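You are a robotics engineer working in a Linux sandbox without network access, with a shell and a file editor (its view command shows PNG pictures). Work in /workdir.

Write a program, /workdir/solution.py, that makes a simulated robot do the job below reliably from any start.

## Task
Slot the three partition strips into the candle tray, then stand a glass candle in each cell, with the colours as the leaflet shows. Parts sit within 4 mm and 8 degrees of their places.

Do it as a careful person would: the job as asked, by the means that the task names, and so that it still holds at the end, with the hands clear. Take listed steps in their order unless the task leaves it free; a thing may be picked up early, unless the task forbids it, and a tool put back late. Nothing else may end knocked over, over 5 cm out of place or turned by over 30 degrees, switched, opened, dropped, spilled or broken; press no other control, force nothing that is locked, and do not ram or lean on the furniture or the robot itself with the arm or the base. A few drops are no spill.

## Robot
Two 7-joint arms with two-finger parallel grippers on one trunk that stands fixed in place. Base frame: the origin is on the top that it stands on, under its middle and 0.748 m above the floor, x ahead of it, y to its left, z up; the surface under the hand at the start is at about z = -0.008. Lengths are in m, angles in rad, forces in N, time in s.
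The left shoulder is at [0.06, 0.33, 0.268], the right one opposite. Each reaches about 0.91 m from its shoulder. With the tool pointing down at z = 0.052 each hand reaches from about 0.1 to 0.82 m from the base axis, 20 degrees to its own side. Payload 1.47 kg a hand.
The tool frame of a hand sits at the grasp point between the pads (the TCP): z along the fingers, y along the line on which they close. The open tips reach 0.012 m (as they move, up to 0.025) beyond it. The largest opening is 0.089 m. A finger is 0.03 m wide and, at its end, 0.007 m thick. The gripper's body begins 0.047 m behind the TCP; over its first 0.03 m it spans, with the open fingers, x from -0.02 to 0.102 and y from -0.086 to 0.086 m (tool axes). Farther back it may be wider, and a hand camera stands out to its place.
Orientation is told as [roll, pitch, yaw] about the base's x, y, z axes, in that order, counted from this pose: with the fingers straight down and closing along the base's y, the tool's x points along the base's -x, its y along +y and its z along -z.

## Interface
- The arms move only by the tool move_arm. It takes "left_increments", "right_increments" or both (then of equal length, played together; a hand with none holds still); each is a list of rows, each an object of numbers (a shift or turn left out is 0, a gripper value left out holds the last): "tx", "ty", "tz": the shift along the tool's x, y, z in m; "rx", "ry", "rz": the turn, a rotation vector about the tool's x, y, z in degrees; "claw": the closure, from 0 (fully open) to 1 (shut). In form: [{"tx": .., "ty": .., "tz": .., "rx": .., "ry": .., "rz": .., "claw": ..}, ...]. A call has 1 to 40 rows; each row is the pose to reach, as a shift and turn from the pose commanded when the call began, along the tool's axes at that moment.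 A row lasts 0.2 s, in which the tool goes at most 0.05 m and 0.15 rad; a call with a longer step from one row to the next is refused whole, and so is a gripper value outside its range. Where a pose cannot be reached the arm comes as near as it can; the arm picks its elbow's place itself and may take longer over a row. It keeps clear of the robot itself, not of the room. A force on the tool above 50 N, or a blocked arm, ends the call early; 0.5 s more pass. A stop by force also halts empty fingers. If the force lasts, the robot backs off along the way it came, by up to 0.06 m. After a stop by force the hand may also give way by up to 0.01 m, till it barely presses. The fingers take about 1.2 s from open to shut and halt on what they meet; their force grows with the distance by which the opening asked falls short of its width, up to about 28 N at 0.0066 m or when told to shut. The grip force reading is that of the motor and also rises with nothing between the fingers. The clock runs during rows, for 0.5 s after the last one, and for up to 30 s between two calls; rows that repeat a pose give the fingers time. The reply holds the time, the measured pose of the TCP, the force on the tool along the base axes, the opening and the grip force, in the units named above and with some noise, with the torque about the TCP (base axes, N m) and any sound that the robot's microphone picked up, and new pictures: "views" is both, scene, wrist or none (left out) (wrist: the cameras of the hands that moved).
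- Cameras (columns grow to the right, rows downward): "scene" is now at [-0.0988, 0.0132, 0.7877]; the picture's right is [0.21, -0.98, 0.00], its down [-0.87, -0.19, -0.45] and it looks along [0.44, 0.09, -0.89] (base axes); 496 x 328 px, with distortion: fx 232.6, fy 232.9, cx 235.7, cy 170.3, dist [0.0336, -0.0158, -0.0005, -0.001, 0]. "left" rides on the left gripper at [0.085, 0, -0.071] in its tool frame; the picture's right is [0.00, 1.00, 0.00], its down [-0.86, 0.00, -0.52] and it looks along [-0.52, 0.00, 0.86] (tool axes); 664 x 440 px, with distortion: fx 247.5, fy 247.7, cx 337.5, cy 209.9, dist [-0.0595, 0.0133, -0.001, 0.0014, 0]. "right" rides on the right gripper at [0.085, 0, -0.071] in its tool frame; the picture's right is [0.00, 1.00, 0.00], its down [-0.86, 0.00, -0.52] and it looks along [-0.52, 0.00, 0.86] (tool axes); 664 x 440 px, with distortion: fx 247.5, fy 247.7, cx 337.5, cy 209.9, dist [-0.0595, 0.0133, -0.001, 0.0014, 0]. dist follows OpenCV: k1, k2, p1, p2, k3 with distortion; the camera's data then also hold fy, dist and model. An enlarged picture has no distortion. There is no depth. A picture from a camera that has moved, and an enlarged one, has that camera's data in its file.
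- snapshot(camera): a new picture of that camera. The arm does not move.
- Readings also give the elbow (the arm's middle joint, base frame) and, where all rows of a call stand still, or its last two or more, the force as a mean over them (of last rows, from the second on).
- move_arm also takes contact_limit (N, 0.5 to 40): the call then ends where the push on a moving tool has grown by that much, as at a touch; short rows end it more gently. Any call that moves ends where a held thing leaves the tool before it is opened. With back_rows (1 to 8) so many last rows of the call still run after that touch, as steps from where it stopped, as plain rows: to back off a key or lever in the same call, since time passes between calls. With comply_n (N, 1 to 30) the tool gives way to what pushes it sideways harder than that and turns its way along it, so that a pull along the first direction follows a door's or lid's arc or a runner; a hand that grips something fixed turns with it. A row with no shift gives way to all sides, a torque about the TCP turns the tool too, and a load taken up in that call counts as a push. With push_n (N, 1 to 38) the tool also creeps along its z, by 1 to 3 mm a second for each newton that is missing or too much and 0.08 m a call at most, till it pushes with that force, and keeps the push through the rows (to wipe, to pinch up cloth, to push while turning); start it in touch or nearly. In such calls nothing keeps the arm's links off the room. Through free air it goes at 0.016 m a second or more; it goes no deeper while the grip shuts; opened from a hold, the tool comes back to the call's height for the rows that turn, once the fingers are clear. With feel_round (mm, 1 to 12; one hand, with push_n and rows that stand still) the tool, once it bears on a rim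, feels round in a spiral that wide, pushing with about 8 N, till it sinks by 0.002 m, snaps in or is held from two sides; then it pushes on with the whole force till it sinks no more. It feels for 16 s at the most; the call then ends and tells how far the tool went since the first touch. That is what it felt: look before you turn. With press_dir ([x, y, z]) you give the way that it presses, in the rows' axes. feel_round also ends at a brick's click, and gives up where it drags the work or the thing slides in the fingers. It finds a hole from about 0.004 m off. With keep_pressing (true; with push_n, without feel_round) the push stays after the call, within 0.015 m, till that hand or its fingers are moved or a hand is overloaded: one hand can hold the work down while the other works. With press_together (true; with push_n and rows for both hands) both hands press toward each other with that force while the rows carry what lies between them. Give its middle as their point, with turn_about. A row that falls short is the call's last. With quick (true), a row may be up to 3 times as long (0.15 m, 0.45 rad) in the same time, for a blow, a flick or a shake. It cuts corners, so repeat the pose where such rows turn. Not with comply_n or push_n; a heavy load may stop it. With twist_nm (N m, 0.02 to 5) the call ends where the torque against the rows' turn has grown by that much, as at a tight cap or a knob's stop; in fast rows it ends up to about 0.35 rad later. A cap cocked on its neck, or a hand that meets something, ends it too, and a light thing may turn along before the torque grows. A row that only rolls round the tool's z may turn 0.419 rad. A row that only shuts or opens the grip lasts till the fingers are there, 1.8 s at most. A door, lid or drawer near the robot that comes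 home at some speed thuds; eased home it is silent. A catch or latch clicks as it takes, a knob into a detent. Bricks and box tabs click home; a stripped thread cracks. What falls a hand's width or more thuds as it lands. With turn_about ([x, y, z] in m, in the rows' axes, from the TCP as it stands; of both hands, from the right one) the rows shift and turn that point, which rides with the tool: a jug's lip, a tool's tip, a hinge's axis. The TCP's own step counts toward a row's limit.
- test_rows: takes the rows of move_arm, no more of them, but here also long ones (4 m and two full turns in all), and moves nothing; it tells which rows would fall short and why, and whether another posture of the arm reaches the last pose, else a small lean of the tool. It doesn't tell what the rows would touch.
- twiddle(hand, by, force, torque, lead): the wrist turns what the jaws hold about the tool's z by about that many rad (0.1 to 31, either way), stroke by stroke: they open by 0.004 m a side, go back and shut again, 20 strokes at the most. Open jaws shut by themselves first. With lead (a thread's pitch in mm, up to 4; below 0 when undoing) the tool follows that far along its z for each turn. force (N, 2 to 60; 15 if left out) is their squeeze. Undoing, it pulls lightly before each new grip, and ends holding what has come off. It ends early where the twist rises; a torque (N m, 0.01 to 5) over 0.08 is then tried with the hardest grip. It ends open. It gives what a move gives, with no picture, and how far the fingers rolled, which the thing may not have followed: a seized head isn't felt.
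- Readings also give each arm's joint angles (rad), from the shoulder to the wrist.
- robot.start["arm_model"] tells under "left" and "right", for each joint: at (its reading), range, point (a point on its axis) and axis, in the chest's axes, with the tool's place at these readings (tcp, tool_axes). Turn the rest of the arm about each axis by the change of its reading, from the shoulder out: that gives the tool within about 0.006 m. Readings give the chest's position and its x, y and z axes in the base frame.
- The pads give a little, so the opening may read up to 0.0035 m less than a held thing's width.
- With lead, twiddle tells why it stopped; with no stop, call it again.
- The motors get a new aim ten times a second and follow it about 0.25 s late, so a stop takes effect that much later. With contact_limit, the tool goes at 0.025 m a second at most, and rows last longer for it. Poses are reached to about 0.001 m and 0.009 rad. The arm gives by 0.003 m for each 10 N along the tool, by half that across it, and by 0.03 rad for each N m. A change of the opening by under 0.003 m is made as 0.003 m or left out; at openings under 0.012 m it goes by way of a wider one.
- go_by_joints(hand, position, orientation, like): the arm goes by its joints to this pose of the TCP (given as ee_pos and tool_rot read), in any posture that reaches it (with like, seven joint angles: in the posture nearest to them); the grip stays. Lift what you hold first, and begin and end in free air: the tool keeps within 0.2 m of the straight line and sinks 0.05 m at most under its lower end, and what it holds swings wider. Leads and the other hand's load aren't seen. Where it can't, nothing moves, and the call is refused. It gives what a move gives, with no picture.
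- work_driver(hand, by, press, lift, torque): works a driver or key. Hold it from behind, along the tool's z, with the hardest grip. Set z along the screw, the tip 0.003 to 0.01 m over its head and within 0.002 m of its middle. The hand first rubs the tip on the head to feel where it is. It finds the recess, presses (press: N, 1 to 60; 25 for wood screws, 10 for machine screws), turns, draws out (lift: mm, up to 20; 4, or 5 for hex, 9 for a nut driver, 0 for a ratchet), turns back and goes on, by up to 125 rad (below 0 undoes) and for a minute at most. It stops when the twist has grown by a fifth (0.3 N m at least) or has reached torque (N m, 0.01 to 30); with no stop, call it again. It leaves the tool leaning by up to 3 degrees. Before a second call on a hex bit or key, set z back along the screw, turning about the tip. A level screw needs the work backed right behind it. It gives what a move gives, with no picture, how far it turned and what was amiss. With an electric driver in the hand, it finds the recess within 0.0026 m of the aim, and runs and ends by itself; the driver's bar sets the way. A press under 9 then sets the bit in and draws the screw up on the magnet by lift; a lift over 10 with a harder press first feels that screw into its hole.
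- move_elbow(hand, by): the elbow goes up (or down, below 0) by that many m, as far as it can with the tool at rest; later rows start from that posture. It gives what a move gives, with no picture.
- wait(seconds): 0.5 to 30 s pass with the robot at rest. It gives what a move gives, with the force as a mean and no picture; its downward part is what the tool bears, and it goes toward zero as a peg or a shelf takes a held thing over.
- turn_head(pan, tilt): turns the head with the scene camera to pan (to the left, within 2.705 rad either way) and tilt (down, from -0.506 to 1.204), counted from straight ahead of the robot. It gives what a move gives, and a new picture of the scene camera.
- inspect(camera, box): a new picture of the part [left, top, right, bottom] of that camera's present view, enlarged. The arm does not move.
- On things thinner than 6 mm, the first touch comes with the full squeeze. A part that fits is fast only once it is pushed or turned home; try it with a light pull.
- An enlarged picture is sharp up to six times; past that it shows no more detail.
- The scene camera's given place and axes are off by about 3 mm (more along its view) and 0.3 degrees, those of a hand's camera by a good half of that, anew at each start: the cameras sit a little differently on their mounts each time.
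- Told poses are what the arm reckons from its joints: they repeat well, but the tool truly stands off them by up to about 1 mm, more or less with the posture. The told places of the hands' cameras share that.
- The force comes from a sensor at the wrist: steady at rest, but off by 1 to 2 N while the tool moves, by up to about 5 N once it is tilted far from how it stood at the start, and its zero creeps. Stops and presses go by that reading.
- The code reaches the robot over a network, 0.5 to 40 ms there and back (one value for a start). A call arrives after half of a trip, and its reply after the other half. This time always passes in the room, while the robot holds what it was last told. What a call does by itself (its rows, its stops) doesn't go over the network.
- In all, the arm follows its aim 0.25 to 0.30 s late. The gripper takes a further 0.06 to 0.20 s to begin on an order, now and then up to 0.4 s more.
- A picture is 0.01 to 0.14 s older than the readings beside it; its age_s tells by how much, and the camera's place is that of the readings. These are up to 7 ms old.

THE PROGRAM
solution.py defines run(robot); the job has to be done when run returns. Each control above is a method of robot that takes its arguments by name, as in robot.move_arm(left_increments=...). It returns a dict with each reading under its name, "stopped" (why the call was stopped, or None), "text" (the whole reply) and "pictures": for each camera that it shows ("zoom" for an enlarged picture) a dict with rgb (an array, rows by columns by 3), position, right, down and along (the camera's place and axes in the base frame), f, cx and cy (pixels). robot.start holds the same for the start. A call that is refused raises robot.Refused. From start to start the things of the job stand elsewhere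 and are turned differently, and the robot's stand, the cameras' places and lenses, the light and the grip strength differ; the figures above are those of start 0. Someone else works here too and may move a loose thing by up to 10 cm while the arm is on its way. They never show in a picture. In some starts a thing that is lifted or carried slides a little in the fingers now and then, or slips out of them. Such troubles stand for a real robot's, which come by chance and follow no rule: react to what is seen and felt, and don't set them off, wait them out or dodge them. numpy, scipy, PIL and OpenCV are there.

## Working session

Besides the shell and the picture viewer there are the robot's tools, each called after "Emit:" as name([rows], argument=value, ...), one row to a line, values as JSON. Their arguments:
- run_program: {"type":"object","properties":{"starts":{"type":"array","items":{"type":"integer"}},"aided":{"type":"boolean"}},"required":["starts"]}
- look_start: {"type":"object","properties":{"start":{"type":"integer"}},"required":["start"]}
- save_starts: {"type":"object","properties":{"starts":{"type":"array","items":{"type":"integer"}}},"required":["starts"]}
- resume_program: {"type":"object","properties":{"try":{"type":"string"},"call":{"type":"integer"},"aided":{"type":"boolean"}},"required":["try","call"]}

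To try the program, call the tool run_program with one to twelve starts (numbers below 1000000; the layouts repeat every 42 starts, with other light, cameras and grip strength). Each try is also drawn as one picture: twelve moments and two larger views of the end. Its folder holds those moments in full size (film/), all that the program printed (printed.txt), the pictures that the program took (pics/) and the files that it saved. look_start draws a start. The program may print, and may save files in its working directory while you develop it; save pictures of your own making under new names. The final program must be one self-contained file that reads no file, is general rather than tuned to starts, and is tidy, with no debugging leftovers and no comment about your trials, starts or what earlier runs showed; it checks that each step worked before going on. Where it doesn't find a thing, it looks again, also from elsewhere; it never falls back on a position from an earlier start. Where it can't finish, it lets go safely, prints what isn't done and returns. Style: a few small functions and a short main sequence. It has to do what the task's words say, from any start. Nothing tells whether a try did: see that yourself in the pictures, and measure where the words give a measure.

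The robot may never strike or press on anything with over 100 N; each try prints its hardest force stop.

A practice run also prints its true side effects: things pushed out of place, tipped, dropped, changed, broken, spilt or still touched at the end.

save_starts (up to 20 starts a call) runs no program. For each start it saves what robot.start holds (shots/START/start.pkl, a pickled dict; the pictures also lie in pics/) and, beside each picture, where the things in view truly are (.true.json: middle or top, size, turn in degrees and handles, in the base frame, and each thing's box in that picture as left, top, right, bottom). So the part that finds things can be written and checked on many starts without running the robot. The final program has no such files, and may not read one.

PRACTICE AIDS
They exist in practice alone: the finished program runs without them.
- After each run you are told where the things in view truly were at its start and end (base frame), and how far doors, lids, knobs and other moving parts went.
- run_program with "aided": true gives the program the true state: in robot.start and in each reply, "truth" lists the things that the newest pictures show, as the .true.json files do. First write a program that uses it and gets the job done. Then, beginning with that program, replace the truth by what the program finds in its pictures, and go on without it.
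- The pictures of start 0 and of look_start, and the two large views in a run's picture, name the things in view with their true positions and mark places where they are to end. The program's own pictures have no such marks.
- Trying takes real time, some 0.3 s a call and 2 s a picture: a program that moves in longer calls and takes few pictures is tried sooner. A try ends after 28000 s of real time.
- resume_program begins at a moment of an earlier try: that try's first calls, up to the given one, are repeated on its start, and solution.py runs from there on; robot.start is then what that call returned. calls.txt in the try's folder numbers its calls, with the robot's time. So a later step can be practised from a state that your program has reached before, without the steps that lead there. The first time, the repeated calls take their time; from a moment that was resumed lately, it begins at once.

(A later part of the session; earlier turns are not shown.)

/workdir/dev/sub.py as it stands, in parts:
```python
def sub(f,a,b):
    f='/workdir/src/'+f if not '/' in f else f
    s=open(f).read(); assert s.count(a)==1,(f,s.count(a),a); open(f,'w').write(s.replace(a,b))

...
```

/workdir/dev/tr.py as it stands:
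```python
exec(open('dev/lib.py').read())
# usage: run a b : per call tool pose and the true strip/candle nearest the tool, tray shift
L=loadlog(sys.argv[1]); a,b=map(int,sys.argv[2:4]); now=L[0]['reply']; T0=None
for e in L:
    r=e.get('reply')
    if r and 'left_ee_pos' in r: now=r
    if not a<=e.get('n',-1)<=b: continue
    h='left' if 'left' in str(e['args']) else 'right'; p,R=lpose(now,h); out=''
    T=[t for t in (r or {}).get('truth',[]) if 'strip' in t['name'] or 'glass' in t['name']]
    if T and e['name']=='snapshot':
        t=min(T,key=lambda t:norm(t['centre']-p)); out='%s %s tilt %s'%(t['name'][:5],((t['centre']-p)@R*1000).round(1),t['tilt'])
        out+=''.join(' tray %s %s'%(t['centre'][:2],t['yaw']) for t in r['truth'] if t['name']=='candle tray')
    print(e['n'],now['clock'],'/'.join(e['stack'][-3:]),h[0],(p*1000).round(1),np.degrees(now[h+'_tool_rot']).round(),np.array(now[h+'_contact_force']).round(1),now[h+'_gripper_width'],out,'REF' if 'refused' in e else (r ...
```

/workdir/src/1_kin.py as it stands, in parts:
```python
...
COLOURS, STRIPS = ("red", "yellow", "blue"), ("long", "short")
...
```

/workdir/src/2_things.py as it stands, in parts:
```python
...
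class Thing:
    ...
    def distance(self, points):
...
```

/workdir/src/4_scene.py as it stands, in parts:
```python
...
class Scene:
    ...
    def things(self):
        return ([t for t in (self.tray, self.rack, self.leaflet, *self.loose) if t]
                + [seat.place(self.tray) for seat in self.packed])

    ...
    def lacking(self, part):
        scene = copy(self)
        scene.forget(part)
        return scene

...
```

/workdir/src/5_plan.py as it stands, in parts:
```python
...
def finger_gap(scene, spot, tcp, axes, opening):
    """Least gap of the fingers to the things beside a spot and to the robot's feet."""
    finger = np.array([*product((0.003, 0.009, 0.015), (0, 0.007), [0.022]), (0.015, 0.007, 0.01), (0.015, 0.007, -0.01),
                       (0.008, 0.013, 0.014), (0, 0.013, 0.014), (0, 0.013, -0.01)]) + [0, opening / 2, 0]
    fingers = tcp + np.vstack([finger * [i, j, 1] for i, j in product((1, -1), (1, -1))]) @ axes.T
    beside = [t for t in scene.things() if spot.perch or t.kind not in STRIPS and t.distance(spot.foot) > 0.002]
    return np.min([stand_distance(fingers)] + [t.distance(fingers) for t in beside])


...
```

View /workdir/view/a.png

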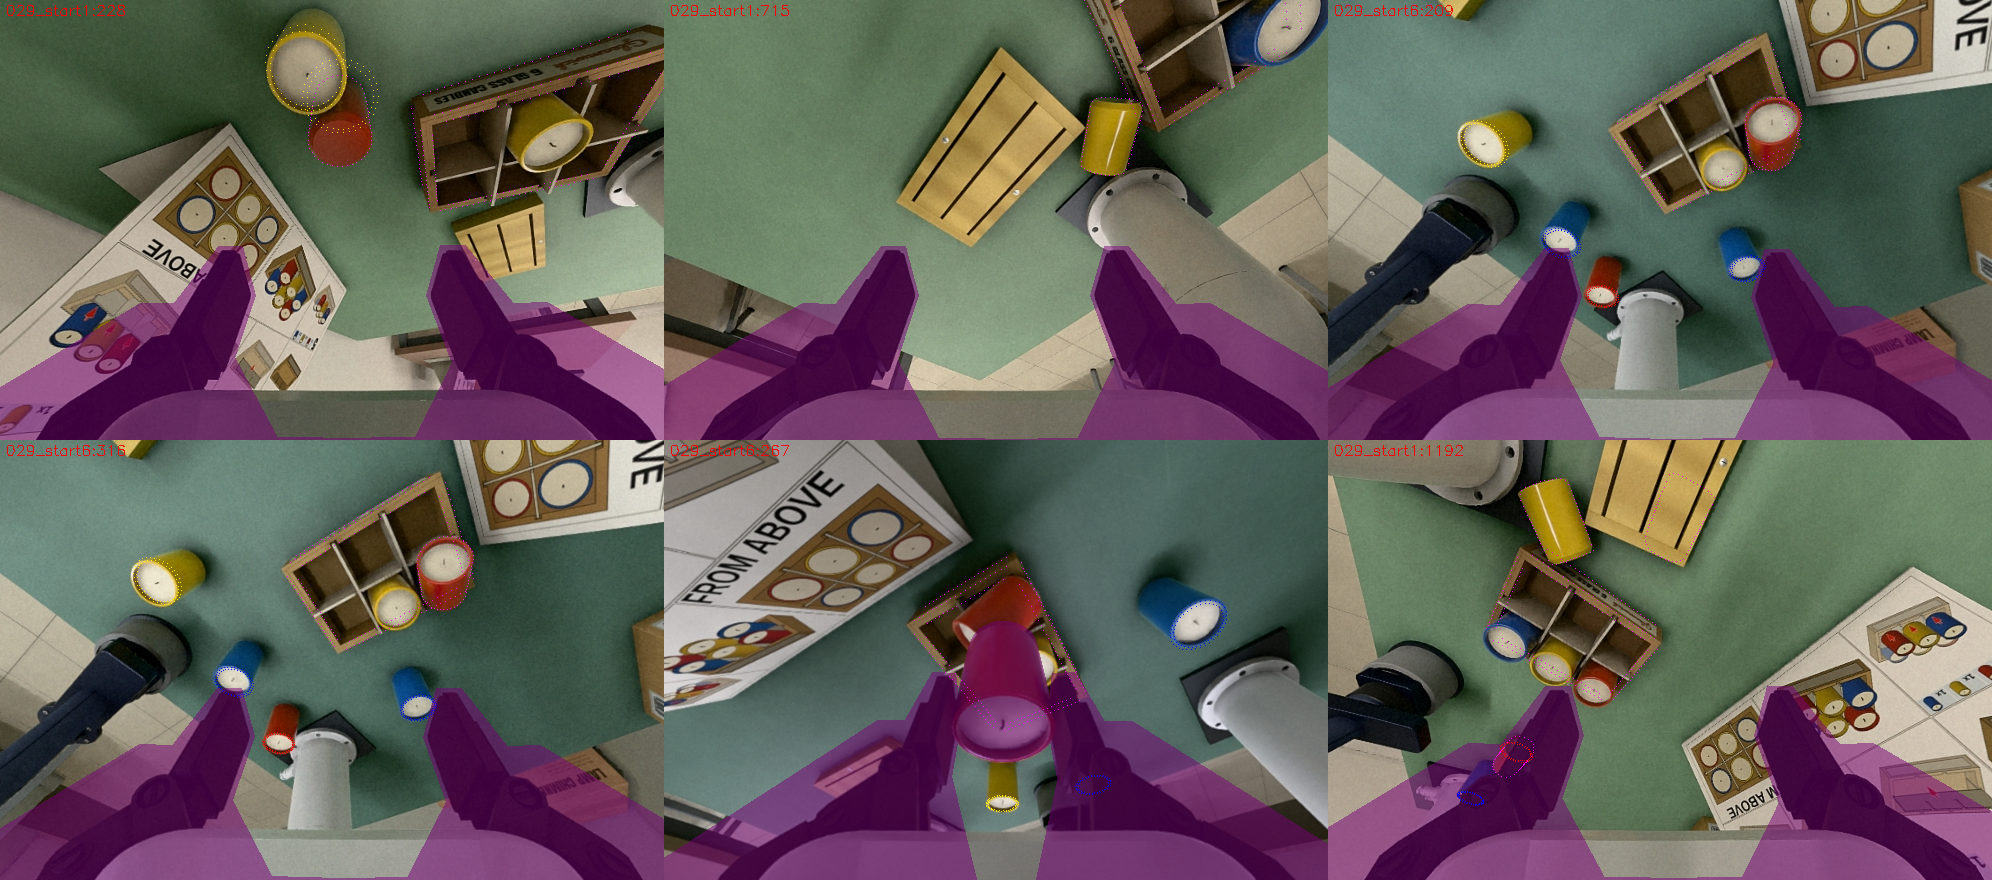

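```bash
cd /workdir && python dev/tr.py 029_start1 205 235; cat dev/lib.py; sed -n 1,403p src/3_vision.py
```

```text
205 298.6 visit/travel/hop l [374.2  52.  212. ] [  0.   0. 151.] [ 0.1 -0.1 -0.1] 0.0889  
206 298.6 hover_over/visit/can_reach l [374.2  52.  212. ] [  0.   0. 151.] [ 0.1 -0.1 -0.1] 0.0889  
207 298.6 stand_up/examine/look l [374.2  52.  212. ] [  0.   0. 151.] [ 0.1 -0.1 -0.1] 0.0889 glass [-31.   20.8 183. ] tilt 180 tray [0.213, 0.169] -17.0 
208 299.8 visit/travel/hop l [426.5  22.9 211.8] [  0.  -0. 151.] [-0.2  0.1 -0.1] 0.0889  
209 299.8 examine/visit/can_reach l [426.5  22.9 211.8] [  0.  -0. 151.] [-0.2  0.1 -0.1] 0.0889  
210 299.8 stand_up/examine/look l [426.5  22.9 211.8] [  0.  -0. 151.] [-0.2  0.1 -0.1] 0.0889 glass [-90.1  20.5 183.2] tilt 180 tray [0.213, 0.169] -17.0 
211 301.2 visit/travel/hop l [286.2  -1.8 212.1] [ -0.   0. 151.] [ 0.  -0.2  0. ] 0.0889  
212 301.2 examine/visit/can_reach l [286.2  -1.8 212.1] [ -0.   0. 151.] [ 0.  -0.2  0. ] 0.0889  
213 301.2 stand_up/examine/look l [286.2  -1.8 212.1] [ -0.   0. 151.] [ 0.  -0.2  0. ] 0.0889 glass [ 33.1 -18.1 183.3] tilt 0 tray [0.213, 0.169] -17.0 
214 302.9 visit/travel/hop l [374.3 155.4 212. ] [  0.  -0. 151.] [-0.1 -0.1 -0.1] 0.0889  
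215 302.9 examine/visit/can_reach l [374.3 155.4 212. ] [  0.  -0. 151.] [-0.1 -0.1 -0.1] 0.0889  
216 302.9 stand_up/examine/look l [374.3 155.4 212. ] [  0.  -0. 151.] [-0.1 -0.1 -0.1] 0.0889 glass [ 19.9 110.9 183. ] tilt 180 tray [0.213, 0.169] -17.0 
217 306.9 visit/travel/hop l [336.   46.  177.9] [ -0. -18.  50.] [-0.9  0.4 -0.1] 0.0889  
218 306.9 approach/visit/can_reach l [336.   46.  177.9] [ -0. -18.  50.] [-0.9  0.4 -0.1] 0.0889  
219 306.9 pick/approach/look l [336.   46.  177.9] [ -0. -18.  50.] [-0.9  0.4 -0.1] 0.0889 glass [ 43.2   1.6 142.5] tilt 180 tray [0.213, 0.169] -17.0 
220 308.3 visit/travel/hop l [336.2  45.7 177.9] [ -0. -18.  52.] [-0.5  0.4 -0.1] 0.0889  
221 308.3 approach/visit/can_reach l [336.2  45.7 177.9] [ -0. -18.  52.] [-0.5  0.4 -0.1] 0.0889  
222 308.3 pick/approach/look l [336.2  45.7 177.9] [ -0. -18.  52.] [-0.5  0.4 -0.1] 0.0889 glass [ 42.8   2.  142.7] tilt 180 tray [0.213, 0.169] -17.0 
223 309.7 visit/travel/hop l [335.9  45.6 178. ] [ -0. -18.  53.] [-0.9  0.3  0.1] 0.0889  
224 309.7 approach/visit/can_reach l [335.9  45.6 178. ] [ -0. -18.  53.] [-0.9  0.3  0.1] 0.0889  
225 309.7 pick/approach/look l [335.9  45.6 178. ] [ -0. -18.  53.] [-0.9  0.3  0.1] 0.0889 glass [ 42.8   1.6 142.8] tilt 180 tray [0.213, 0.169] -17.0 
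226 311.1 visit/travel/hop l [334.9  45.7 177.8] [ -0. -18.  54.] [-0.6  0.1  0. ] 0.0889  
227 311.1 approach/visit/can_reach l [334.9  45.7 177.8] [ -0. -18.  54.] [-0.6  0.1  0. ] 0.0889  
228 311.1 pick/approach/look l [334.9  45.7 177.8] [ -0. -18.  54.] [-0.6  0.1  0. ] 0.0889 glass [ 42.2   0.8 142.7] tilt 180 tray [0.213, 0.169] -17.0 
229 312.4 visit/travel/hop l [336.   45.7 177.9] [ -0. -18.  55.] [-0.8  0.3 -0.2] 0.0889  
230 312.4 approach/visit/can_reach l [336.   45.7 177.9] [ -0. -18.  55.] [-0.8  0.3 -0.2] 0.0889  
231 312.4 pick/approach/look l [336.   45.7 177.9] [ -0. -18.  55.] [-0.8  0.3 -0.2] 0.0889 glass [ 42.9   1.7 142.6] tilt 180 tray [0.213, 0.169] -17.0 
232 314.7 visit/travel/hop l [232.1 134.5 227. ] [ -0.   0. 118.] [ 0.  -0.4 -0.1] 0.0889  
233 314.7 hover_over/visit/can_reach l [232.1 134.5 227. ] [ -0.   0. 118.] [ 0.  -0.4 -0.1] 0.0889  
234 314.7 is_seated/look l [232.1 134.5 227. ] [ -0.   0. 118.] [ 0.  -0.4 -0.1] 0.0889 glass [-20.3  20.6 193.9] tilt 0 tray [0.213, 0.169] -17.0 
235 316.6 visit/travel/hop l [311.2  57.8 232.8] [  0.  -0. 116.] [ 0.  -0.1 -0.1] 0.0889  
import sys,time; sys.path.insert(0,'/workdir/dev')
from common import *
for f in sorted(glob.glob('/workdir/src/*.py')): exec(compile(open(f).read(),f,'exec'))
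np.set_printoptions(precision=2,suppress=True,linewidth=200)
RUNS={0:'008_start0',**{s:f'009_start{s}' for s in (1,3,7,8,12,15,16,18)},**{s:f'010_start{s}' for s in (5,14,20,23,29)}}
def tool(r): h=r['hand']; return np.array(r['now'][h+'_ee_pos']),Rotation.from_euler('xyz',r['now'][h+'_tool_rot']).as_matrix()@DOWN
def loadrec(s):
    rec=pickle.load(open(f'/workdir/runs/{RUNS[s]}/rec.pkl','rb'))
    fix={h:camera_fix([(r['pic'],*tool(r)) for r in rec if r['hand']==h and r['tag'] in('start','survey','cal')][:2]) for h in SIDE}; fix['scene']=np.zeros(6)
    return rec,fix
NAMES={'candle tray':'tray','long partition strip':'long','short partition strip':'short','glass candle':'red','leaflet':'leaflet'}
def tthings(T,sc):
    return [Thing(NAMES[t['name']],np.array([*t['centre'][:2],t['centre'][2]+t['size'][2]/2]),np.radians(t['yaw']),sc if t['name']!='leaflet' else t['size'][0]/.42) for t in T if t['name'] in NAMES]
def tscale(rec): t=[t for r in rec for t in r['truth'] if t['name']=='candle tray'][0]; return (t['size'][0]+t['size'][1])/(.1807+.1254),t['centre'][2]-t['size'][2]/2
def draw(v,things,k=1,label=''):
    im=v.rgb[:,:,::-1].copy(); im[v.hidden>0]=im[v.hidden>0]//2+np.array([60,0,60],np.uint8); im=cv2.resize(im,None,fx=k,fy=k,interpolation=cv2.INTER_CUBIC)
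    for t in things:
        P=panel_points(t,CELLS) if t.kind=='leaflet' else t.at(outline(t,v.place)[0])
        c={'red':(0,0,255),'yellow':(0,255,255),'blue':(255,0,0)}.get(t.kind,(255,0,255))
        for p in v.project(P): cv2.circle(im,(int((p[0]+.5)*k),int((p[1]+.5)*k)),1 if k>1 else 0,c,-1)
    cv2.putText(im,label,(5,15),0,0.5,(0,0,255),1); return im
def mkview(r,fix):
    v=View(r['pic'],fix[r['hand']])
    return v if r['hand']=='scene' else v.without(hand_bodies(*tool(r),r['now'][r['hand']+'_gripper_width']))
def loadlog(name): return pickle.load(open(sorted(glob.glob(f'/workdir/runs/{name}/log.pkl' if '_' in str(name) else f'/workdir/runs/*_start{name}/log.pkl'))[-1],'rb'))
def lpose(now,h): return np.array(now[h+'_ee_pos']),Rotation.from_euler('xyz',now[h+'_tool_rot']).as_matrix()@DOWN
def lviews(L):
    """yield (entry, view, now) for each snapshot"""
    now=L[0]['reply']
    for e in L:
        r=e.get('reply')
        if r and 'left_ee_pos' in r: now=r
        if e['name']=='snapshot' and (c:=e['args']['camera']) in e['fix']:
            v=View(r['pictures'][c],e['fix'][c])
            if c in SIDE:
                load=[Grip(*e['grip']).held(Thing(*e['part']),*lpose(now,c)).corners()] if e['grip'] and e['grip'][0]==c else []
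                v=v.without(hand_bodies(*lpose(now,c),now[c+'_gripper_width'])+load)
            yield e,v,now
def lscene(e):
    sc=Scene(); sc.table,sc.scale,sc.sized=e['table'],e['scale'],True
    for b in e['belief']:
        t=Thing(*b)
        if t.kind in('tray','rack','leaflet'): setattr(sc,t.kind,t)
        else: sc.loose.append(t); sc.spread=max(sc.spread,abs(t.top[0]-MIDLINE)+(0.025 if t.kind=='fallen' else 0.08))
    sc.packed=[Seat(*p) for p in e['packed']]; return sc
def ltrue(L):
    T=[t for e in L if 'reply' in e for t in e['reply'].get('truth',[])]
    tr=[t for t in T if t['name']=='candle tray'][0]; ls=[t for t in T if t['name'].startswith('long')][0]
    return (tr['size'][0]+tr['size'][1]+ls['size'][0])/(.1807+.1254+.171),np.mean([tr['foot_top_z'][0],tr['centre'][2]-tr['size'][0]*.0383/.1807/2,tr['foot_top_z'][1]-tr['size'][0]*.0383/.1807])
def pview(run,name,L,opening=OPEN):
    """view from a saved picture of an unlogged run, with the fix of a logged run of the same start"""
    p=pic(f'/workdir/runs/{run}/pics/{name}.png'); c=name.split('_')[1]; fix=[e for e in L if 'fix' in e][-1]['fix'][c]; v=View(p,fix)
    if c=='scene': return v
    p0=L[0]['reply']['pictures'][c]; t0,R0=lpose(L[0]['reply'],c); A=lambda p:np.array([p[a] for a in('right','down','along')]).T
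    R=A(p)@A(p0).T@R0; v.tool=(p['position']-R@R0.T@(p0['position']-t0),R)
    return v.without(hand_bodies(*v.tool,opening))


# -------------------------------------------------------------------- vision

class View:
    """A picture with its camera. The fix is how that sits off its told place: a shift and a turn."""

    def __init__(self, picture, fix=(0.0,) * 6):
        told = np.array([picture[axis] for axis in ("right", "down", "along")]).T
        self.rgb = picture["rgb"]
        self.place = picture["position"] + told @ fix[:3]
        self.axes = told @ Rotation.from_rotvec(fix[3:]).as_matrix()
        self.lens = np.array([(picture["f"], 0, picture["cx"]),
                              (0, picture.get("fy", picture["f"]), picture["cy"]), (0, 0, 1)])
        self.dist = np.array(picture.get("dist", np.zeros(5)), float)
        self.hidden = np.zeros(self.rgb.shape[:2], np.uint8)

    def project(self, points):
        x, y, z = np.moveaxis((points - self.place) @ self.axes, -1, 0)
        z = np.maximum(z, 0.4 * np.hypot(x, y))
        x, y, (k1, k2, p1, p2, k3) = x / z, y / z, self.dist
        r2 = x * x + y * y
        gain = 1 + r2 * (k1 + r2 * (k2 + r2 * k3)) + 2 * (p1 * y + p2 * x)
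        return np.stack([x * gain + p2 * r2, y * gain + p1 * r2], -1) @ self.lens[:2, :2] + self.lens[:2, 2]

    def area(self, polygon):
        return cv2.contourArea(np.float32(self.project(polygon)))

    def at_height(self, pixel, z):
        """The point at a height that a pixel shows, or a far one where it looks above that."""
        ray = self.axes @ [*cv2.undistortPoints(np.array([[pixel]], float), self.lens, self.dist)[0, 0], 1]
        return self.place + ray * (z - self.place[2]) / min(ray[2], -0.01)

    def without(self, bodies):
        """The same view with what these convex bodies cover left out."""
        view = copy(self)
        view.hidden = self.hidden.copy()
        for body in bodies:
            cv2.fillConvexPoly(view.hidden, cv2.convexHull(self.project(body).round().astype(np.int32)), 1)
        return view

    def shade(self, kind):
        """A grey picture in which such a thing's top is bright; nan where it is hidden."""
        return np.where(self.hidden, np.nan, self.rgb @ np.array(TINT[kind], np.float32))

    def colours(self, points):
        pixels = self.project(points)
        return np.stack([sample(self.rgb[..., band], pixels) for band in range(3)], -1)


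def sample(image, pixels):
    """The image at these pixels; nan outside it."""
    return ndimage.map_coordinates(image, np.moveaxis(pixels[..., ::-1], -1, 0), np.float32, order=1, cval=np.nan)


def dots(sides, spacing):
    """Points along some sides, and each one's direction."""
    shares = [np.linspace(0, 1, int(norm(b - a) / spacing) + 9)[2:-2, None] for a, b in sides]
    return (np.vstack([a + share * (b - a) for (a, b), share in zip(sides, shares)]),
            np.vstack([(b - a) / norm(b - a) + 0 * share for (a, b), share in zip(sides, shares)]))


def silhouette(candle, eye):
    """Points and directions round a fallen candle, as the eye sees it against the level of its middle."""
    body, middle = Thing("fallen", 0 * UP, pitch=candle.pitch).corners(), candle.pitched(0 * UP)
    shadow = eye + (body - eye) * (eye - middle)[2] / (eye - body)[:, 2:]
    rays, normals = circle(1, 60), circle(1, 180)
    reach = (shadow @ normals.T).max(0) / np.maximum(rays @ normals.T, 1e-6)
    return middle + rays * reach.min(1)[:, None], np.cross(normals[reach.argmin(1)], UP)


def outline(thing, eye):
    """Points and directions of a thing's top edges and of the foot of sides that face the eye, bright on the right."""
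    length, width, height = SIZE[thing.kind]
    if thing.kind in COLOURS:
        return np.vstack([circle(width / 2), circle(WAX_RADIUS)]), np.cross(np.vstack([circle(1), -circle(1)]), UP)
    if thing.kind in STRIPS:
        height -= SIZE["rack"][2] - GROOVE_FLOOR
    eye, outer = (eye - thing.top) @ rz(thing.yaw) / thing.scale, rectangle(length, width)
    if thing.kind == "fallen":
        return silhouette(thing, eye)
    feet = [(a - UP * height, b - UP * height) for a, b in outer
            if np.cross(UP, b - a) @ (eye - a) > 0.008 * norm(b - a)]
    telling = {"tray": rectangle(length - 2 * WALL, width - 2 * WALL)[:, ::-1], "rack": []}.get(thing.kind, outer[::2])
    return dots([*outer, *feet, *telling, *telling], 0.008)


def find_edges(view, image, points, ways, reach):
    """The pixel of the best bright-to-dark step near each point (or nan), its direction and if it is in view."""
    at = view.project(points)
    along = view.project(points + 0.001 * ways) - at
    across = along[:, ::-1] * [1, -1] / (norm(along)[:, None] + 1e-12)
    steps = np.arange(-reach - 1.5, reach + 1.6, 0.5)
    profile = np.mean([sample(image, (at + aside * along)[:, None] + steps[:, None] * across[:, None])
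                       for aside in (-1, 0, 1)], 0)
    fall = -ndimage.gaussian_filter1d(profile, 2, order=1, mode="nearest", truncate=2)
    best = 3 + np.nan_to_num(fall * np.exp(-0.5 * (steps / reach) ** 2))[:, 3:-3].argmax(1)
    for _ in range(2):
        best += np.nan_to_num([fall[np.arange(len(at)), best + i] for i in (-1, 0, 1)]).argmax(0) - 1
    before, peak, after = (fall[np.arange(len(at)), best + i] for i in (-1, 0, 1))
    good = (peak > 1.2) & (peak >= before) & (peak > after)
    shift = steps[best] + 0.25 * (after - before) / np.where(good, 2 * peak - before - after, np.nan)
    return at + shift[:, None] * across, across, np.isfinite(profile).all(1)


def align(model, images, slack, reaches):
    """Parameters that lay a model's outlines on the images' edges, and which points match and are in view.

    The model gives a view, points and directions for each image; slack is how far each parameter may be off.
    """
    guess = np.zeros(len(slack) + 1)

    def misses(x):
        pixels = np.vstack([view.project(points) for view, points, _ in model(x[:-1] * slack)])
        return np.nan_to_num(((pixels - edges) * across).sum(1) + 0.25 * x[-1], nan=100)

    for reach in reaches:
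        edges, across, in_view = map(np.concatenate, zip(*[
            find_edges(view, image, *lines, reach)
            for (view, *lines), image in zip(model(guess[:-1] * slack), images)]))
        miss, step = misses(guess), 0 * guess
        slopes = np.array([misses(guess + nudge) - miss for nudge in np.eye(len(guess)) / 100]) * 100
        for spread in (reach, reach / 2, reach / 4, reach / 5, reach / 5):
            weighted = slopes / (1 + ((miss + step @ slopes) / spread) ** 2)
            step = -np.linalg.solve(weighted @ slopes.T + 0.3 * np.eye(len(guess)), weighted @ miss + 0.3 * guess)
        guess = guess + step
    return guess[:-1] * slack, abs(misses(guess)) < 0.7, in_view


@dataclass
class Sighting:
    """A thing as a view shows it. It agrees with the view if the score is above 0."""
    thing: Thing
    score: float
    pinned: bool

    def __bool__(self):
        return bool(self.pinned and self.score > 0.03)

    def __lt__(self, rival):
        return self.score < rival.score


def fit(thing, view, rise=0.0, growth=0.0):
    """Lays a thing's outline on the edges near it; rise and growth tell how unsure its height and scale are."""
    points, ways = outline(thing, view.place)

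    def moved(x):
        return replace(thing, top=thing.top + x[:3], yaw=thing.yaw + x[3], scale=thing.scale + x[4])

    slack = np.array([0.004, 0.004, rise, 0.0 if thing.kind in COLOURS else 0.04, growth])
    x, matched, in_view = align(lambda x: [(view, moved(x).at(points), ways @ rz(moved(x).yaw).T)],
                                [view.shade(thing.colour or thing.kind)], slack, (5, 4, 3, 2))
    if thing.kind in STRIPS:  # the light decides whether a side's top or its foot shows
        one_side = norm(points[:, None, :2] - points[:, :2]) < 1e-6
        matched, in_view = one_side @ matched, one_side @ in_view
    return Sighting(moved(x), matched.mean() - (0.3 if thing.perch else 0.6) * in_view.mean(),
                    np.linalg.eigvalsh(ways[matched, :2].T @ ways[matched, :2])[0] > 2.5)


def track(thing, view, rise=0.001, growth=0.0):
    """The best fit of a thing that may be some millimetres off its place."""
    best = fit(thing, view, rise, growth)
    for shift in circle(0.005, 6) if best.score < 0.25 else []:
        trial = fit(replace(thing, top=thing.top + shift), view, rise, growth)
        if trial.score > best.score + 0.015:
            best = trial
    return best


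def camera_fix(shots):
    """How a hand's camera sits off its told place, from pictures of the open fingers and their tool poses."""
    points, ways = dots(np.vstack([FINGER_EDGES, FINGER_EDGES[:, ::-1] * [1, -1, 1]])[:, ::-1], 0.006)
    return align(lambda fix: [(View(picture, fix), tcp + points @ axes.T, ways @ axes.T)
                              for picture, tcp, axes in shots],
                 [picture["rgb"].mean(2) for picture, _, _ in shots],
                 np.array([0.0015, 0.0015, 0.003, 0.003, 0.003, 0.003]), (14, 8, 4, 2))[0]


def search(view, kind, z, scales):
    """The likeliest places for the tray or the rack in a view, given the height of its top."""
    cell, half = 0.004, 32
    ground = np.stack(np.broadcast_arrays(np.arange(-0.4, 0.8, cell), np.arange(-0.9, 0.9, cell)[:, None], z), -1)
    flat = np.log(sample(view.shade(kind), view.project(ground)).clip(0) + 20)
    slope = np.nan_to_num(np.dstack([cv2.Sobel(flat, -1, 1, 0), cv2.Sobel(flat, -1, 0, 1)]))
    slope /= norm(slope)[..., None] + 0.6
    found = []
    for scale, yaw in product(scales, np.arange(48) * np.pi / 48):
        points, ways = np.array(outline(Thing(kind, 0 * UP), UP)) @ rz(yaw).T
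        columns, rows = (scale * points[:, :2] / cell + half).round().astype(int).T
        pattern = np.zeros((2 * half + 1, 2 * half + 1, 2), np.float32)
        np.add.at(pattern, (rows, columns), np.cross(ways, UP)[:, :2])
        _, score, _, (column, row) = cv2.minMaxLoc(cv2.matchTemplate(slope, pattern, cv2.TM_CCORR))
        found.append((score, Thing(kind, ground[row + half, column + half], yaw, scale)))
    return [thing for _, thing in sorted(found, key=lambda entry: -entry[0])[:6]]


def pale_discs(view):
    """Column, row and area of the pale ellipses in a view."""
    pale = cv2.resize(cv2.GaussianBlur(view.rgb, (0, 0), 0.6).min(2), None, fx=2, fy=2, interpolation=cv2.INTER_CUBIC)
    discs = []
    for shade in range(40, 250, 10):
        for contour in cv2.findContours((pale > shade).astype(np.uint8), cv2.RETR_LIST, cv2.CHAIN_APPROX_NONE)[0]:
            area = -cv2.contourArea(contour, True)
            if area > 80:
                middle, (short, long), _ = cv2.fitEllipse(contour)
                middle = np.array(middle) / 2 - 0.25
                if (short > 0.3 * long and abs(np.pi * short * long / 4 / area - 1) < 0.025
                        and all(norm(middle - disc[:2]) > short / 4 for disc in discs)):
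                    discs.append(np.array([*middle, area / 4]))
    return np.array(discs).reshape(-1, 3)


def hues(rgb, white=np.ones(3)):
    """How much redder than green, and how much greener than blue, some colours are beside a white."""
    logs = np.log(rgb + 8) - np.log(white + 8)
    return logs[..., 0] - logs[..., 1], logs[..., 1] - logs[..., 2]


def colour_of(view, glass, wax):
    """The colour that points on a glass agree on, if they do."""
    warm, sunny = hues(view.colours(glass), np.median(view.colours(wax), axis=0))
    votes = np.mean([(warm > 0.3) & (warm > 0.4 * sunny), (sunny > 0.55) & (abs(warm) < 0.25 * sunny),
                     (warm < -0.2) & (sunny < -0.15)], 1)
    return COLOURS[votes.argmax()] if votes.max() > max(0.25, 0.7 * votes.sum()) else None


def glass_colour(candle, view):
    ring = circle(WAX_RADIUS + 0.0015)
    flank = ring[ring @ (view.place - candle.top) > 0.001] * 1.06 - 0.005 * UP
    return colour_of(view, candle.top + candle.scale * np.vstack([ring, flank]), candle.top + ring / 2)


def find_candles(view, discs, table, scale):
    """The upright candles whose wax is among these discs."""
    candles = []
    for disc in discs:
        wax = view.at_height(disc[:2], table + (SIZE["red"][2] - WAX_DEPTH / 2) * scale)
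        due = view.area(wax + circle(WAX_RADIUS * scale))
        candle = Thing("red", wax + UP * scale * WAX_DEPTH / 2, 0.0, scale)
        if 0.55 * due < disc[2] < 1.7 * due and (colour := glass_colour(candle, view)):
            candles.append(replace(candle, kind=colour))
    return candles


def glassiness(rgb, colour):
    """How strongly of a colour some pixels are; the candles' glass lies above 1."""
    warm, sunny = hues(rgb + 17)
    return {"red": warm / 0.42, "yellow": sunny / 0.7 * (abs(warm) < 0.3 * sunny), "blue": -2 * (warm + sunny)}[colour]


def likeness(rgb, glass):
    """How much of a glass's hue some colours have, whatever their brightness."""
    hue = np.array(hues(glass))
    return hue @ hues(rgb * glass.max() / (rgb.max(-1, keepdims=True) + 0.1)) / (hue @ hue)


@dataclass
class Patch:
    """A patch of glass in a view: its middle pixel, its colour, and a candle that might show there."""
    pixel: np.ndarray
    rgb: np.ndarray
    candle: Thing


def glass_patches(view, like, least):
    """The patches that could be such a candle, where the view looks down steeply; least is a share of its end's area."""
    rgb = cv2.GaussianBlur(np.float32(view.rgb), (0, 0), 0.6)
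    patches, radius, glass = [], like.width / 2, glassiness(rgb, like.colour) * (view.hidden == 0)
    for strength in (0.8, 1.0, 1.4):
        _, labels, measures, _ = cv2.connectedComponentsWithStats(np.uint8(glass > strength))
        for label in 1 + np.flatnonzero(measures[1:, cv2.CC_STAT_AREA] > 50):
            corner, extent, (area,) = np.split(measures[label], [2, 4])
            pixel = corner + (extent - 1) / 2
            middle = view.at_height(pixel, like.top[2] - radius)
            due, candle = view.area(middle + circle(radius)), replace(like, top=middle + radius * UP)
            if (view.place[2] > 0.75 * norm(view.place - middle) and area > least * due and extent.max() ** 2 < 9 * due
                    and all(candle.apart(patch.candle) > 0.006 for patch in patches)):
                patches.append(Patch(pixel, np.median(rgb[labels == label], 0), candle))
    return patches


def find_fallen(view, like):
    """The candles of a colour that lie flat on the table."""
    fallen, back = [], list(product(np.linspace(-0.026, 0.026, 9), np.linspace(-0.015, 0.015, 7), [-0.003]))
    for patch in glass_patches(view, like, 0.9):
        best = max(fit(replace(patch.candle, yaw=yaw), view) for yaw in np.arange(12) * np.pi / 12)
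        best = max(track(best.thing, view), track(best.thing.flipped(), view))
        if best and best.score > 0.15 and np.mean(likeness(view.colours(best.thing.at(back)), patch.rgb) > 0.4) > 0.7:
            fallen.append(best.thing)
    return fallen


def fit_askew(candle, views, reaches):
    """Lays a fallen candle's outline on its edges in several views, at any height and pitch."""
    def moved(x):
        return replace(candle, top=candle.top + x[:3], perch=candle.perch + x[2],
                       yaw=candle.yaw + x[3], pitch=candle.pitch + x[4])

    def lines(candle, view):
        points, ways = outline(candle, view.place)
        return view, candle.at(points), ways @ rz(candle.yaw).T

    x, matched, in_view = align(lambda x: [lines(moved(x), view) for view in views],
                                [view.shade(candle.colour) for view in views],
                                np.array([0.005, 0.005, 0.008, 0.2, 0.2]), reaches)
    return Sighting(moved(x), matched.mean() - 0.3 * in_view.mean(), True)


def waxiness(candle, view, glass):
    """How clearly a view shows a fallen candle's head end as wax; below 0 if it looks like the glass."""
    length, width, _ = SIZE["fallen"]
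    end = candle.at(candle.pitched(circle(width / 4)[:, ::-1] + [length / 2, 0, 0]))
    facing = rz(candle.yaw) @ ry(candle.pitch)[0] @ (view.place - end[0]) / norm(view.place - end[0])
    if facing > 0 and candle.pitch > -0.3 and sample(view.hidden, view.project(end)).mean() < 0.3:
        return facing * (0.62 - likeness(np.median(view.colours(end), 0), glass))
    return 0.0


def find_askew(rough, views):
    """The candle that some close views show near a rough place, however it rests, headed to its wax; or None."""
    sights = [(view, min(patches, key=lambda patch: rough.apart(patch.candle)))
              for view in views if (patches := glass_patches(view, rough, 0.2))]
    if len(sights) < 2:
        return None
    heights = rough.foot[2] - rough.perch + np.arange(0.02, 0.12, 0.004)
    rays = np.array([[view.at_height(patch.pixel, z) for z in heights] for view, patch in sights])
    middles = np.median(rays, 0)
    top = middles[norm(rays - middles).sum(0).argmin()] + UP * rough.width / 2
    rough = replace(rough, top=top, perch=rough.perch + top[2] - rough.top[2])
    coarse = sorted(fit_askew(replace(rough, yaw=np.radians(yaw), pitch=pitch), views, (12, 8, 5, 3))
                    for pitch, step in ((0.0, 40), (0.75, 36), (1.4, 90)) for yaw in range(0, 360, step))
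    fine = [fit_askew(candle, views, (4, 3, 2)) for seen in coarse[-3:] for candle in (seen.thing, seen.thing.flipped())]
    glass = np.median([patch.rgb for _, patch in sights], 0)
    best = max(fine, key=lambda seen: seen.score + np.mean([waxiness(seen.thing, view, glass) for view in views]))
    return best.thing if best.score > 0.1 else None


def find_strips(view, rack, kind):
    """The strips of a kind that stand in the rack's grooves, the clearest first."""
    shifts = np.linspace(-0.7, 0.7, 13) if kind == "short" else (-0.2, 0, 0.2)
    grooves = [max(fit(Seat(kind, "rack", x, groove).place(rack), view) for x in shifts) for groove in (-1, 0, 1)]
    return [seen.thing for seen in sorted(grooves, reverse=True)
            if seen and seen.score > 0.15 and is_card(seen.thing, view)]


def is_card(strip, view):
    """Whether a strip's top shows as a pale ridge."""
    line = np.outer(np.linspace(-0.48, 0.48, 25), [SIZE[strip.kind][0], 0, 0])
    top, *sides = (view.colours(strip.at(line + [0, y, 0])) for y in (0, -0.004, 0.004))
    warm, sunny = hues(top)
    return np.mean((abs(warm) < 0.25) & (abs(sunny) < 0.35) & (top.min(1) > 1.5 * np.min(sides, (0, 2)))) > 0.6


def confirm(part, view):
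    """The part as a close view shows it, or None if it isn't there."""
    seen = track(part, view)
    if part.kind in STRIPS:
        looks_right = is_card(seen.thing, view)
    else:
        looks_right = part.kind in ("fallen", glass_colour(seen.thing, view))
    return seen.thing if seen and looks_right else None


def find_leaflet(view, discs, table):
    """The leaflet, placed by the six discs of its view from above, or None."""
    for first in discs:
        near = discs[np.argsort(norm(discs[:, :2] - first[:2]))[1:6], :2]
        for right, below in permutations(near - first[:2], 2):
            cell = right[0] * below[1] - right[1] * below[0]
            gaps = norm((first[:2] + (CELLS - CELLS[0]) @ [right, -below])[:, None] - discs[:, :2])
            if not (1.3 < cell / first[2] < 4.5 and gaps.min(1).max() < 0.3 * np.sqrt(cell)):
                continue
            pixels = discs[gaps.argmin(1), :2]
            flat = np.array([view.at_height(pixel, table + 0.06) for pixel in pixels])
            yaw = np.arctan2(*(CELLS[:, 0] @ flat)[1::-1])

            def placed(x):
                return Thing("leaflet", np.array([x[0], x[1], table + x[3] * SIZE["leaflet"][2]]), x[2], x[3])

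            best = optimize.least_squares(lambda x: (view.project(panel_points(placed(x), CELLS)) - pixels).ravel(),
                                          [*(flat.mean(0) - rz(yaw) @ PANEL_MIDDLE)[:2], yaw, 1.0], max_nfev=20)
            if best.fun.std() < 0.04 * np.sqrt(cell) and 0.8 < best.x[3] < 1.25:
                return placed(best.x)
    return None


def read_colours(view, leaflet):
    """The colour of the ring round each of the leaflet's six discs."""
    ring = circle((WAX_RADIUS + 0.0014) / PITCH)[:, :2]
    return [colour_of(view, panel_points(leaflet, cell + ring), panel_points(leaflet, cell + ring / 2))
            for cell in CELLS]


def hand_bodies(tcp, axes, opening):
    """Convex bodies round the fingers, their knuckles and the gripper's body."""
    tip, inner = 0.025 - 0.0125 * (opening / OPEN) ** 3, opening / 2 - 0.001
    finger = [(x, inner + y, tip - z) for x in (-0.016, 0.016)
              for y, z in ((0, 0), (0.011, 0), (0.015, 0.04), (0, 0.04))]
    knuckle = [(x, y, z) for x in (-0.02, 0.02)
               for y, z in ((inner, tip - 0.034), (inner + 0.022, tip - 0.034), (0.07 + inner / 2, -0.06), (0, -0.07))]
    body = [(0.02, y, z) for y in (0, 0.06) for z in (-0.054, -0.09)]
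    return [tcp + np.array(shape) * [1, side, 1] @ axes.T for shape in (finger, knuckle, body) for side in (1, -1)]
```

```bash
cd /workdir && cat dev/sub.py && python - <<'E'
exec(open('dev/sub.py').read())
sub('5_plan','''    beside = [t for t in scene.things() if spot.perch or t.kind not in STRIPS and t.distance(spot.foot) > 0.002]
''','''    beside = [t for t in scene.lacking(spot).things()
              if spot.perch or t.kind not in STRIPS and t.distance(spot.foot) > 0.002]
''')
E
awk 'length>120 {print FILENAME": "FNR": "$0}' src/*.py; cat src/1_kin.py src/6_motion.py
```

```text
def sub(f,a,b):
    f='/workdir/src/'+f if not '/' in f else f
    s=open(f).read(); assert s.count(a)==1,(f,s.count(a),a); open(f,'w').write(s.replace(a,b))

import re
def repl(f,name,new):
    f='/workdir/src/'+f; s=open(f).read(); m=re.search(r'^def %s\(.*?(?=^\n\n|\Z)'%name,s,re.S|re.M); assert m,name; open(f,'w').write(s[:m.start()]+new.lstrip('\n')+s[m.end():])
src/3_vision.py: 267:     """The patches that could be such a candle, where the view looks down steeply; least is a share of its end's area."""
src/3_vision.py: 333:     fine = [fit_askew(candle, views, (4, 3, 2)) for seen in coarse[-3:] for candle in (seen.thing, seen.thing.flipped())]
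src/4_scene.py: 37:         return replace(thing, top=np.r_[thing.top[:2], self.table + thing.perch + height * self.scale], scale=self.scale)
src/5_plan.py: 78:     finger = np.array([*product((0.003, 0.009, 0.015), (0, 0.007), [0.022]), (0.015, 0.007, 0.01), (0.015, 0.007, -0.01),
src/5_plan.py: 119:         before = axis_grip(candle, hand, way * lean, ANY_TURN if abs(candle.pitch) > 1.5 else (90 + 90 * way,), along, way)
"""Packs the candle tray: the long strip, the two short ones, then six candles."""
from copy import copy
from dataclasses import dataclass, replace
from itertools import permutations, product

import cv2
import numpy as np
from scipy import ndimage, optimize
from scipy.spatial.transform import Rotation

# Shapes at scale 1, in m. The true scale is measured.
COLOURS, STRIPS = ("red", "yellow", "blue"), ("long", "short")
CANDLES = (*COLOURS, "fallen")
SIZE = {"tray": (0.1807, 0.1254, 0.0383), "rack": (0.203, 0.113, 0.020), "leaflet": (0.42, 0.193, 0.265),
        "long": (0.171, 0.003, 0.0462), "short": (0.1157, 0.003, 0.0462), "fallen": (0.0683, 0.0482, 0.0482),
        **{colour: (0.0482, 0.0482, 0.0683) for colour in COLOURS}}
NAMES = {kind: kind + " strip" * (kind in STRIPS) + " candle" * (kind in CANDLES) for kind in SIZE}
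WALL, FLOOR, PITCH = 0.0089, 0.004, 0.0555
GROOVE_PITCH, GROOVE_FLOOR = 0.0403, 0.006
WAX_RADIUS, WAX_DEPTH, FOOT_BEVEL = 0.0213, 0.005, 0.004
PANEL_MIDDLE, PANEL_PITCH, LEAFLET_LEAN = (0.1257, -0.0646, -0.204), 0.04185, np.radians(60)
CELLS = np.array([(0, 0.5), (-1, 0.5), (1, 0.5), (0, -0.5), (-1, -0.5), (1, -0.5)])

# Mixes of red, green and blue in which each thing's top stands out.
TINT = {"tray": (2, -1, 0), "rack": (2, -1, -0.5), "long": (0, 0, 1), "short": (0, 0, 1),
        "red": (1.5, -1.3, 0), "yellow": (1, 0.2, -1), "blue": (-1.3, 0, 1.5)}

# The robot's build.
SIDE = {"left": 1.0, "right": -1.0}
UPPER_ARM = np.array([0.0525, 0, 0.293])
FOREARM = np.array([-0.0775, 0, 0.3425])
WRIST = np.array([-0.076, 0, 0.2468])
JOINT_MIN = np.array([-3.054, -2.024, -3.054, -0.052, -3.054, -1.658, -3.054])
JOINT_MAX = np.array([3.054, 2.059, 3.054, 3.159, 3.054, 3.106, 3.054])
PARKED = np.array([2.0, 0.0, -2.6, 1.8, 0.0, 1.34, 0.0])
FINGER_EDGES = 0.001 * np.array([
    [(-14.3, 44.5, -23), (-14.3, 44.5, 7)], [(-11, 44.5, 10.5), (11, 44.5, 10.6)],
    [(15, 47, 10.6), (15, 50.5, 10.6)], [(15, 52.2, 9), (15, 52.25, -4)],
    [(7.8, 58.5, -4), (7.8, 58.6, -24)], [(6.2, 68, -35.53), (6.2, 76, -43.68)]])
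DOWN = np.diag([-1.0, 1.0, -1.0])
UP = np.array([0.0, 0.0, 1.0])
OPEN, FINGER_TIP = 0.089, 0.024

# How the work is gone about.
HOVER, MIDLINE, ATTEMPTS, TOO_COSTLY = 0.11, 0.2, 12, 30
BITE = {"long": 0.02, "short": 0.015}
ANY_TURN = tuple(range(0, 360, 15))
VIEWPOINTS = ((0.27, 0.02, 90), (0.33, 0.40, 90), (0.20, 0.62, 90), (0.24, 0.14, 0), (0.40, 0.20, 150))


class Setback(Exception):
    """A step did not work; the program looks again and retries."""


# ---------------------------------------------------------------- kinematics

def rz(angle):
    c, s, o = np.cos(angle), np.sin(angle), np.zeros(np.shape(angle))
    return np.stack([c, -s, o, s, c, o, o, o, o + 1], -1).reshape(o.shape + (3, 3))


def ry(angle):
    c, s, o = np.cos(angle), np.sin(angle), np.zeros(np.shape(angle))
    return np.stack([c, o, s, o, o + 1, o, -s, o, c], -1).reshape(o.shape + (3, 3))


def wrap(angle, period=2 * np.pi):
    return (angle + period / 2) % period - period / 2


def norm(vectors):
    return np.linalg.norm(vectors, axis=-1)


def level(heading):
    """Axes of a tool that points down, its camera's side toward the heading."""
    return rz(heading + np.pi) @ DOWN


def other(hand):
    return "left" if hand == "right" else "right"


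def shoulder(hand):
    return np.array([0.06, 0.33 * SIDE[hand], 0.268])


def link_frames(hand, q):
    """Origin and axes of links 2 to 6 and of the tool, for one or many postures."""
    turn = -SIDE[hand]
    r2 = rz(turn * q[..., 0]) @ ry(q[..., 1])
    r3 = r2 @ rz(turn * q[..., 2])
    r4 = r3 @ ry(q[..., 3])
    r5 = r4 @ rz(turn * q[..., 4])
    r6 = r5 @ ry(q[..., 5])
    elbow = shoulder(hand) + r3 @ UPPER_ARM
    wrist = elbow + r4 @ FOREARM
    tool = wrist + r6 @ WRIST, r6 @ rz(turn * q[..., 6] + np.pi)
    base = np.broadcast_to(shoulder(hand), elbow.shape)
    return [(base, r2), (base, r3), (elbow, r4), (wrist, r5), (wrist, r6), tool]


def postures(hand, tcp, axes):
    """Elbow-up joint angles that reach a tool pose, sampled over the last joint."""
    turn, q7 = -SIDE[hand], np.linspace(-2.9, 2.9, 59)
    r6 = axes @ rz(-turn * q7 - np.pi)
    back = (shoulder(hand) - tcp) @ r6 + WRIST
    a, b = norm(UPPER_ARM), norm(FOREARM)
    bend = np.arctan2(UPPER_ARM[0], UPPER_ARM[2]) - np.arctan2(FOREARM[0], FOREARM[2])
    found = []
    with np.errstate(invalid="ignore"):
        q4 = np.arccos((norm(back) ** 2 - a * a - b * b) / (2 * a * b)) + bend
        back4 = -FOREARM - ry(-q4) @ UPPER_ARM
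        for elbow, lean in product((1, -1), (1, -1)):
            q6 = elbow * np.arccos(back4[:, 2] / norm(back[:, ::2])) - np.arctan2(back[:, 0], back[:, 2])
            back5 = np.einsum("nij,nj->ni", ry(q6), back)
            q5 = np.arctan2(0, back4[:, 0]) - np.arctan2(back5[:, 1], back5[:, 0])
            r3 = r6 @ ry(-q6) @ rz(-q5) @ ry(-q4)
            q1 = np.arctan2(lean * r3[:, 1, 2], lean * r3[:, 0, 2])
            q3 = np.arctan2(lean * r3[:, 2, 1], -lean * r3[:, 2, 0])
            q2 = lean * np.arccos(r3[:, 2, 2])
            found.append(np.c_[turn * q1, q2, turn * q3, q4, wrap(turn * q5), wrap(q6), q7])
    q = np.vstack(found)
    q = q[((q > JOINT_MIN + 0.04) & (q < JOINT_MAX - 0.04)).all(1)]
    return q[(abs(q[:, 1]) < 1.5) & (abs(q[:, 2]) < 1.6) & (abs(q[:, 4]) < 1.8) & (q[:, 3] > 0.7)]


def beads(*corners):
    """Spheres (x, y, z, radius) strung along a polyline."""
    corners = np.array(corners, float)
    return np.vstack([np.linspace(a, b, int(norm((b - a)[:3]) / a[3]) + 1, endpoint=False)
                      for a, b in zip(corners, corners[1:])] + [corners[-1:]])


LINK_SHAPES = [
    beads((0, 0.075, 0, 0.05), (0, 0.075, 0.13, 0.05)),
    beads((0, 0, 0.17, 0.05), (0.0525, 0, 0.293, 0.052)),
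    beads((0, -0.07, 0, 0.05), (-0.0775, -0.06, 0.1, 0.046), (-0.0775, 0, 0.12, 0.046), (-0.0775, 0, 0.24, 0.042)),
    beads((0, -0.06, -0.07, 0.03), (0, -0.05, 0, 0.04)),
    beads((0, 0, 0, 0.04), (-0.076, 0, -0.01, 0.04), (-0.076, 0, 0.1, 0.04)),
]


def hand_shape(opening):
    """Spheres round the gripper, its camera and its knuckles, in the tool's axes."""
    half = np.vstack([beads((0, 0.02, -0.12, 0.038), (0, 0.02, -0.085, 0.038)),
                      beads((0.05, 0.008, -0.085, 0.024), (0.083, 0.008, -0.083, 0.024)),
                      beads((0, 0.048 + opening / 4, -0.06, 0.017), (0, opening / 2 + 0.006, -0.026, 0.015))])
    return np.vstack([half, half * [1, -1, 1, 1]])


def arm_spheres(hand, q, tool_shape):
    """Centres (posture, sphere, xyz) and radii of the spheres that cover an arm."""
    shapes = [s * [1, -SIDE[hand], 1, 1] for s in LINK_SHAPES] + [tool_shape]
    centres = [origin[:, None] + s[:, :3] @ axes.transpose(0, 2, 1)
               for s, (origin, axes) in zip(shapes, link_frames(hand, q))]
    return np.concatenate(centres, 1), np.concatenate(shapes)[:, 3]


def rod_distance(points, a, b):
    a, way = np.array(a), np.subtract(b, a)
    return norm(points - a - np.clip((points - a) @ way / (way @ way), 0, 1)[..., None] * way)


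def box_distance(points, top, yaw, size):
    beyond = abs((points - top + UP * size[2] / 2) @ rz(yaw)) - np.array(size) / 2
    return norm(np.maximum(beyond, 0)) + np.minimum(beyond.max(-1), 0)


def stand_distance(points):
    """Level distance to the feet of the mast and of the arms' columns."""
    return np.min([norm((points - stand)[:, :2]) for stand in (0 * UP, *map(shoulder, SIDE))], 0) - 0.06


def body_gap(hand, centres, radii):
    """Least gap of each posture to the head's mast, the parked arm and its own column."""
    own, far = shoulder(hand), shoulder(other(hand))
    gap = np.min([rod_distance(centres, (0, 0, 0), (0, 0, 0.035)) - 0.05,
                  box_distance(centres, np.array([-0.02, 0, 0.1]), 0.0, (0.16, 0.045, 0.06)),
                  rod_distance(centres, (0, 0, 0.09), (-0.165, 0, 0.79)) - 0.02,
                  rod_distance(centres, far * [1, 1, 0], far + 0.32 * UP) - 0.07], 0) - radii
    skip = len(LINK_SHAPES[0])
    column = rod_distance(centres[:, skip:], own * [1, 1, 0], own) - 0.06 - radii[skip:]
    return np.minimum(gap.min(1), column.min(1))


# -------------------------------------------------------------------- motion

class Arms:
    """The robot's controls, spoken to in poses of the base frame."""

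    def __init__(self, robot):
        self.robot, self.now = robot, robot.start
        self.aim = {hand: self.pose(hand) for hand in SIDE}

    def pose(self, hand):
        turn = Rotation.from_euler("xyz", self.now[hand + "_tool_rot"])
        return np.array(self.now[hand + "_ee_pos"]), turn.as_matrix() @ DOWN

    def joints(self, hand):
        return np.array(self.now[hand + "_joint angles"])

    def opening(self, hand):
        return self.now[hand + "_gripper_width"]

    def load(self, hand):
        return np.array([self.now[hand + "_contact_force"], self.now[hand + "_moment"]])

    def arrived(self, hand, reply, tcp, axes):
        """Takes in a move's reply and tells whether the hand got to its aim."""
        self.now = reply
        at, turned = self.pose(hand)
        there = not reply["stopped"] and norm(at - tcp) < 0.003 and abs(turned - axes).max() < 0.025
        self.aim[hand] = (tcp, axes) if there else (at, turned)
        return there

    def rows(self, hand, tcp, axes, step):
        start, start_axes = self.aim[hand]
        shift = (tcp - start) @ start_axes
        turn = Rotation.from_matrix(start_axes.T @ axes).as_rotvec(degrees=True)
        count = min(39, int(max(norm(shift) / step, norm(turn) / 7)) + 1)
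        return [dict(zip(("tx", "ty", "tz", "rx", "ry", "rz"), (np.r_[shift, turn] * part).tolist()))
                for part in [*np.arange(1, count + 1) / count, 1.0]]

    def can_reach(self, hand, tcp, axes):
        reply = self.robot.test_rows(**{hand + "_increments": self.rows(hand, tcp, axes, 0.02)})
        return "fall short" not in reply["text"]

    def line(self, hand, tcp, axes, step=0.025, **options):
        """Moves the tool in a straight line."""
        reply = self.robot.move_arm(**{hand + "_increments": self.rows(hand, tcp, axes, step)}, **options)
        return self.arrived(hand, reply, tcp, axes)

    def shift(self, hand, by, **options):
        return self.line(hand, self.aim[hand][0] + by, self.aim[hand][1], **options)

    def jaws(self, hand, opening):
        row = {"claw": float(np.clip(1 - opening / OPEN, 0, 1))}
        self.now = self.robot.move_arm(**{hand + "_increments": [row]})
        return self.opening(hand)

    def hop(self, hand, q, pose=None, splits=2):
        """Moves by the joints to a posture near by, in halves if that is refused."""
        tcp, axes = pose or link_frames(hand, q)[-1]
        angles = Rotation.from_matrix(axes @ DOWN).as_euler("xyz")
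        try:
            reply = self.robot.go_by_joints(hand=hand, position=tcp.tolist(),
                                            orientation=angles.tolist(), like=q.tolist())
        except self.robot.Refused:
            return (splits > 0 and self.hop(hand, (self.joints(hand) + q) / 2, None, splits - 1)
                    and self.hop(hand, q, pose, splits - 1))
        return self.arrived(hand, reply, tcp, axes)Traceback (most recent call last):
  File "<stdin>", line 2, in <module>
  File "<string>", line 3, in sub
FileNotFoundError: [Errno 2] No such file or directory: '/workdir/src/5_plan'
```

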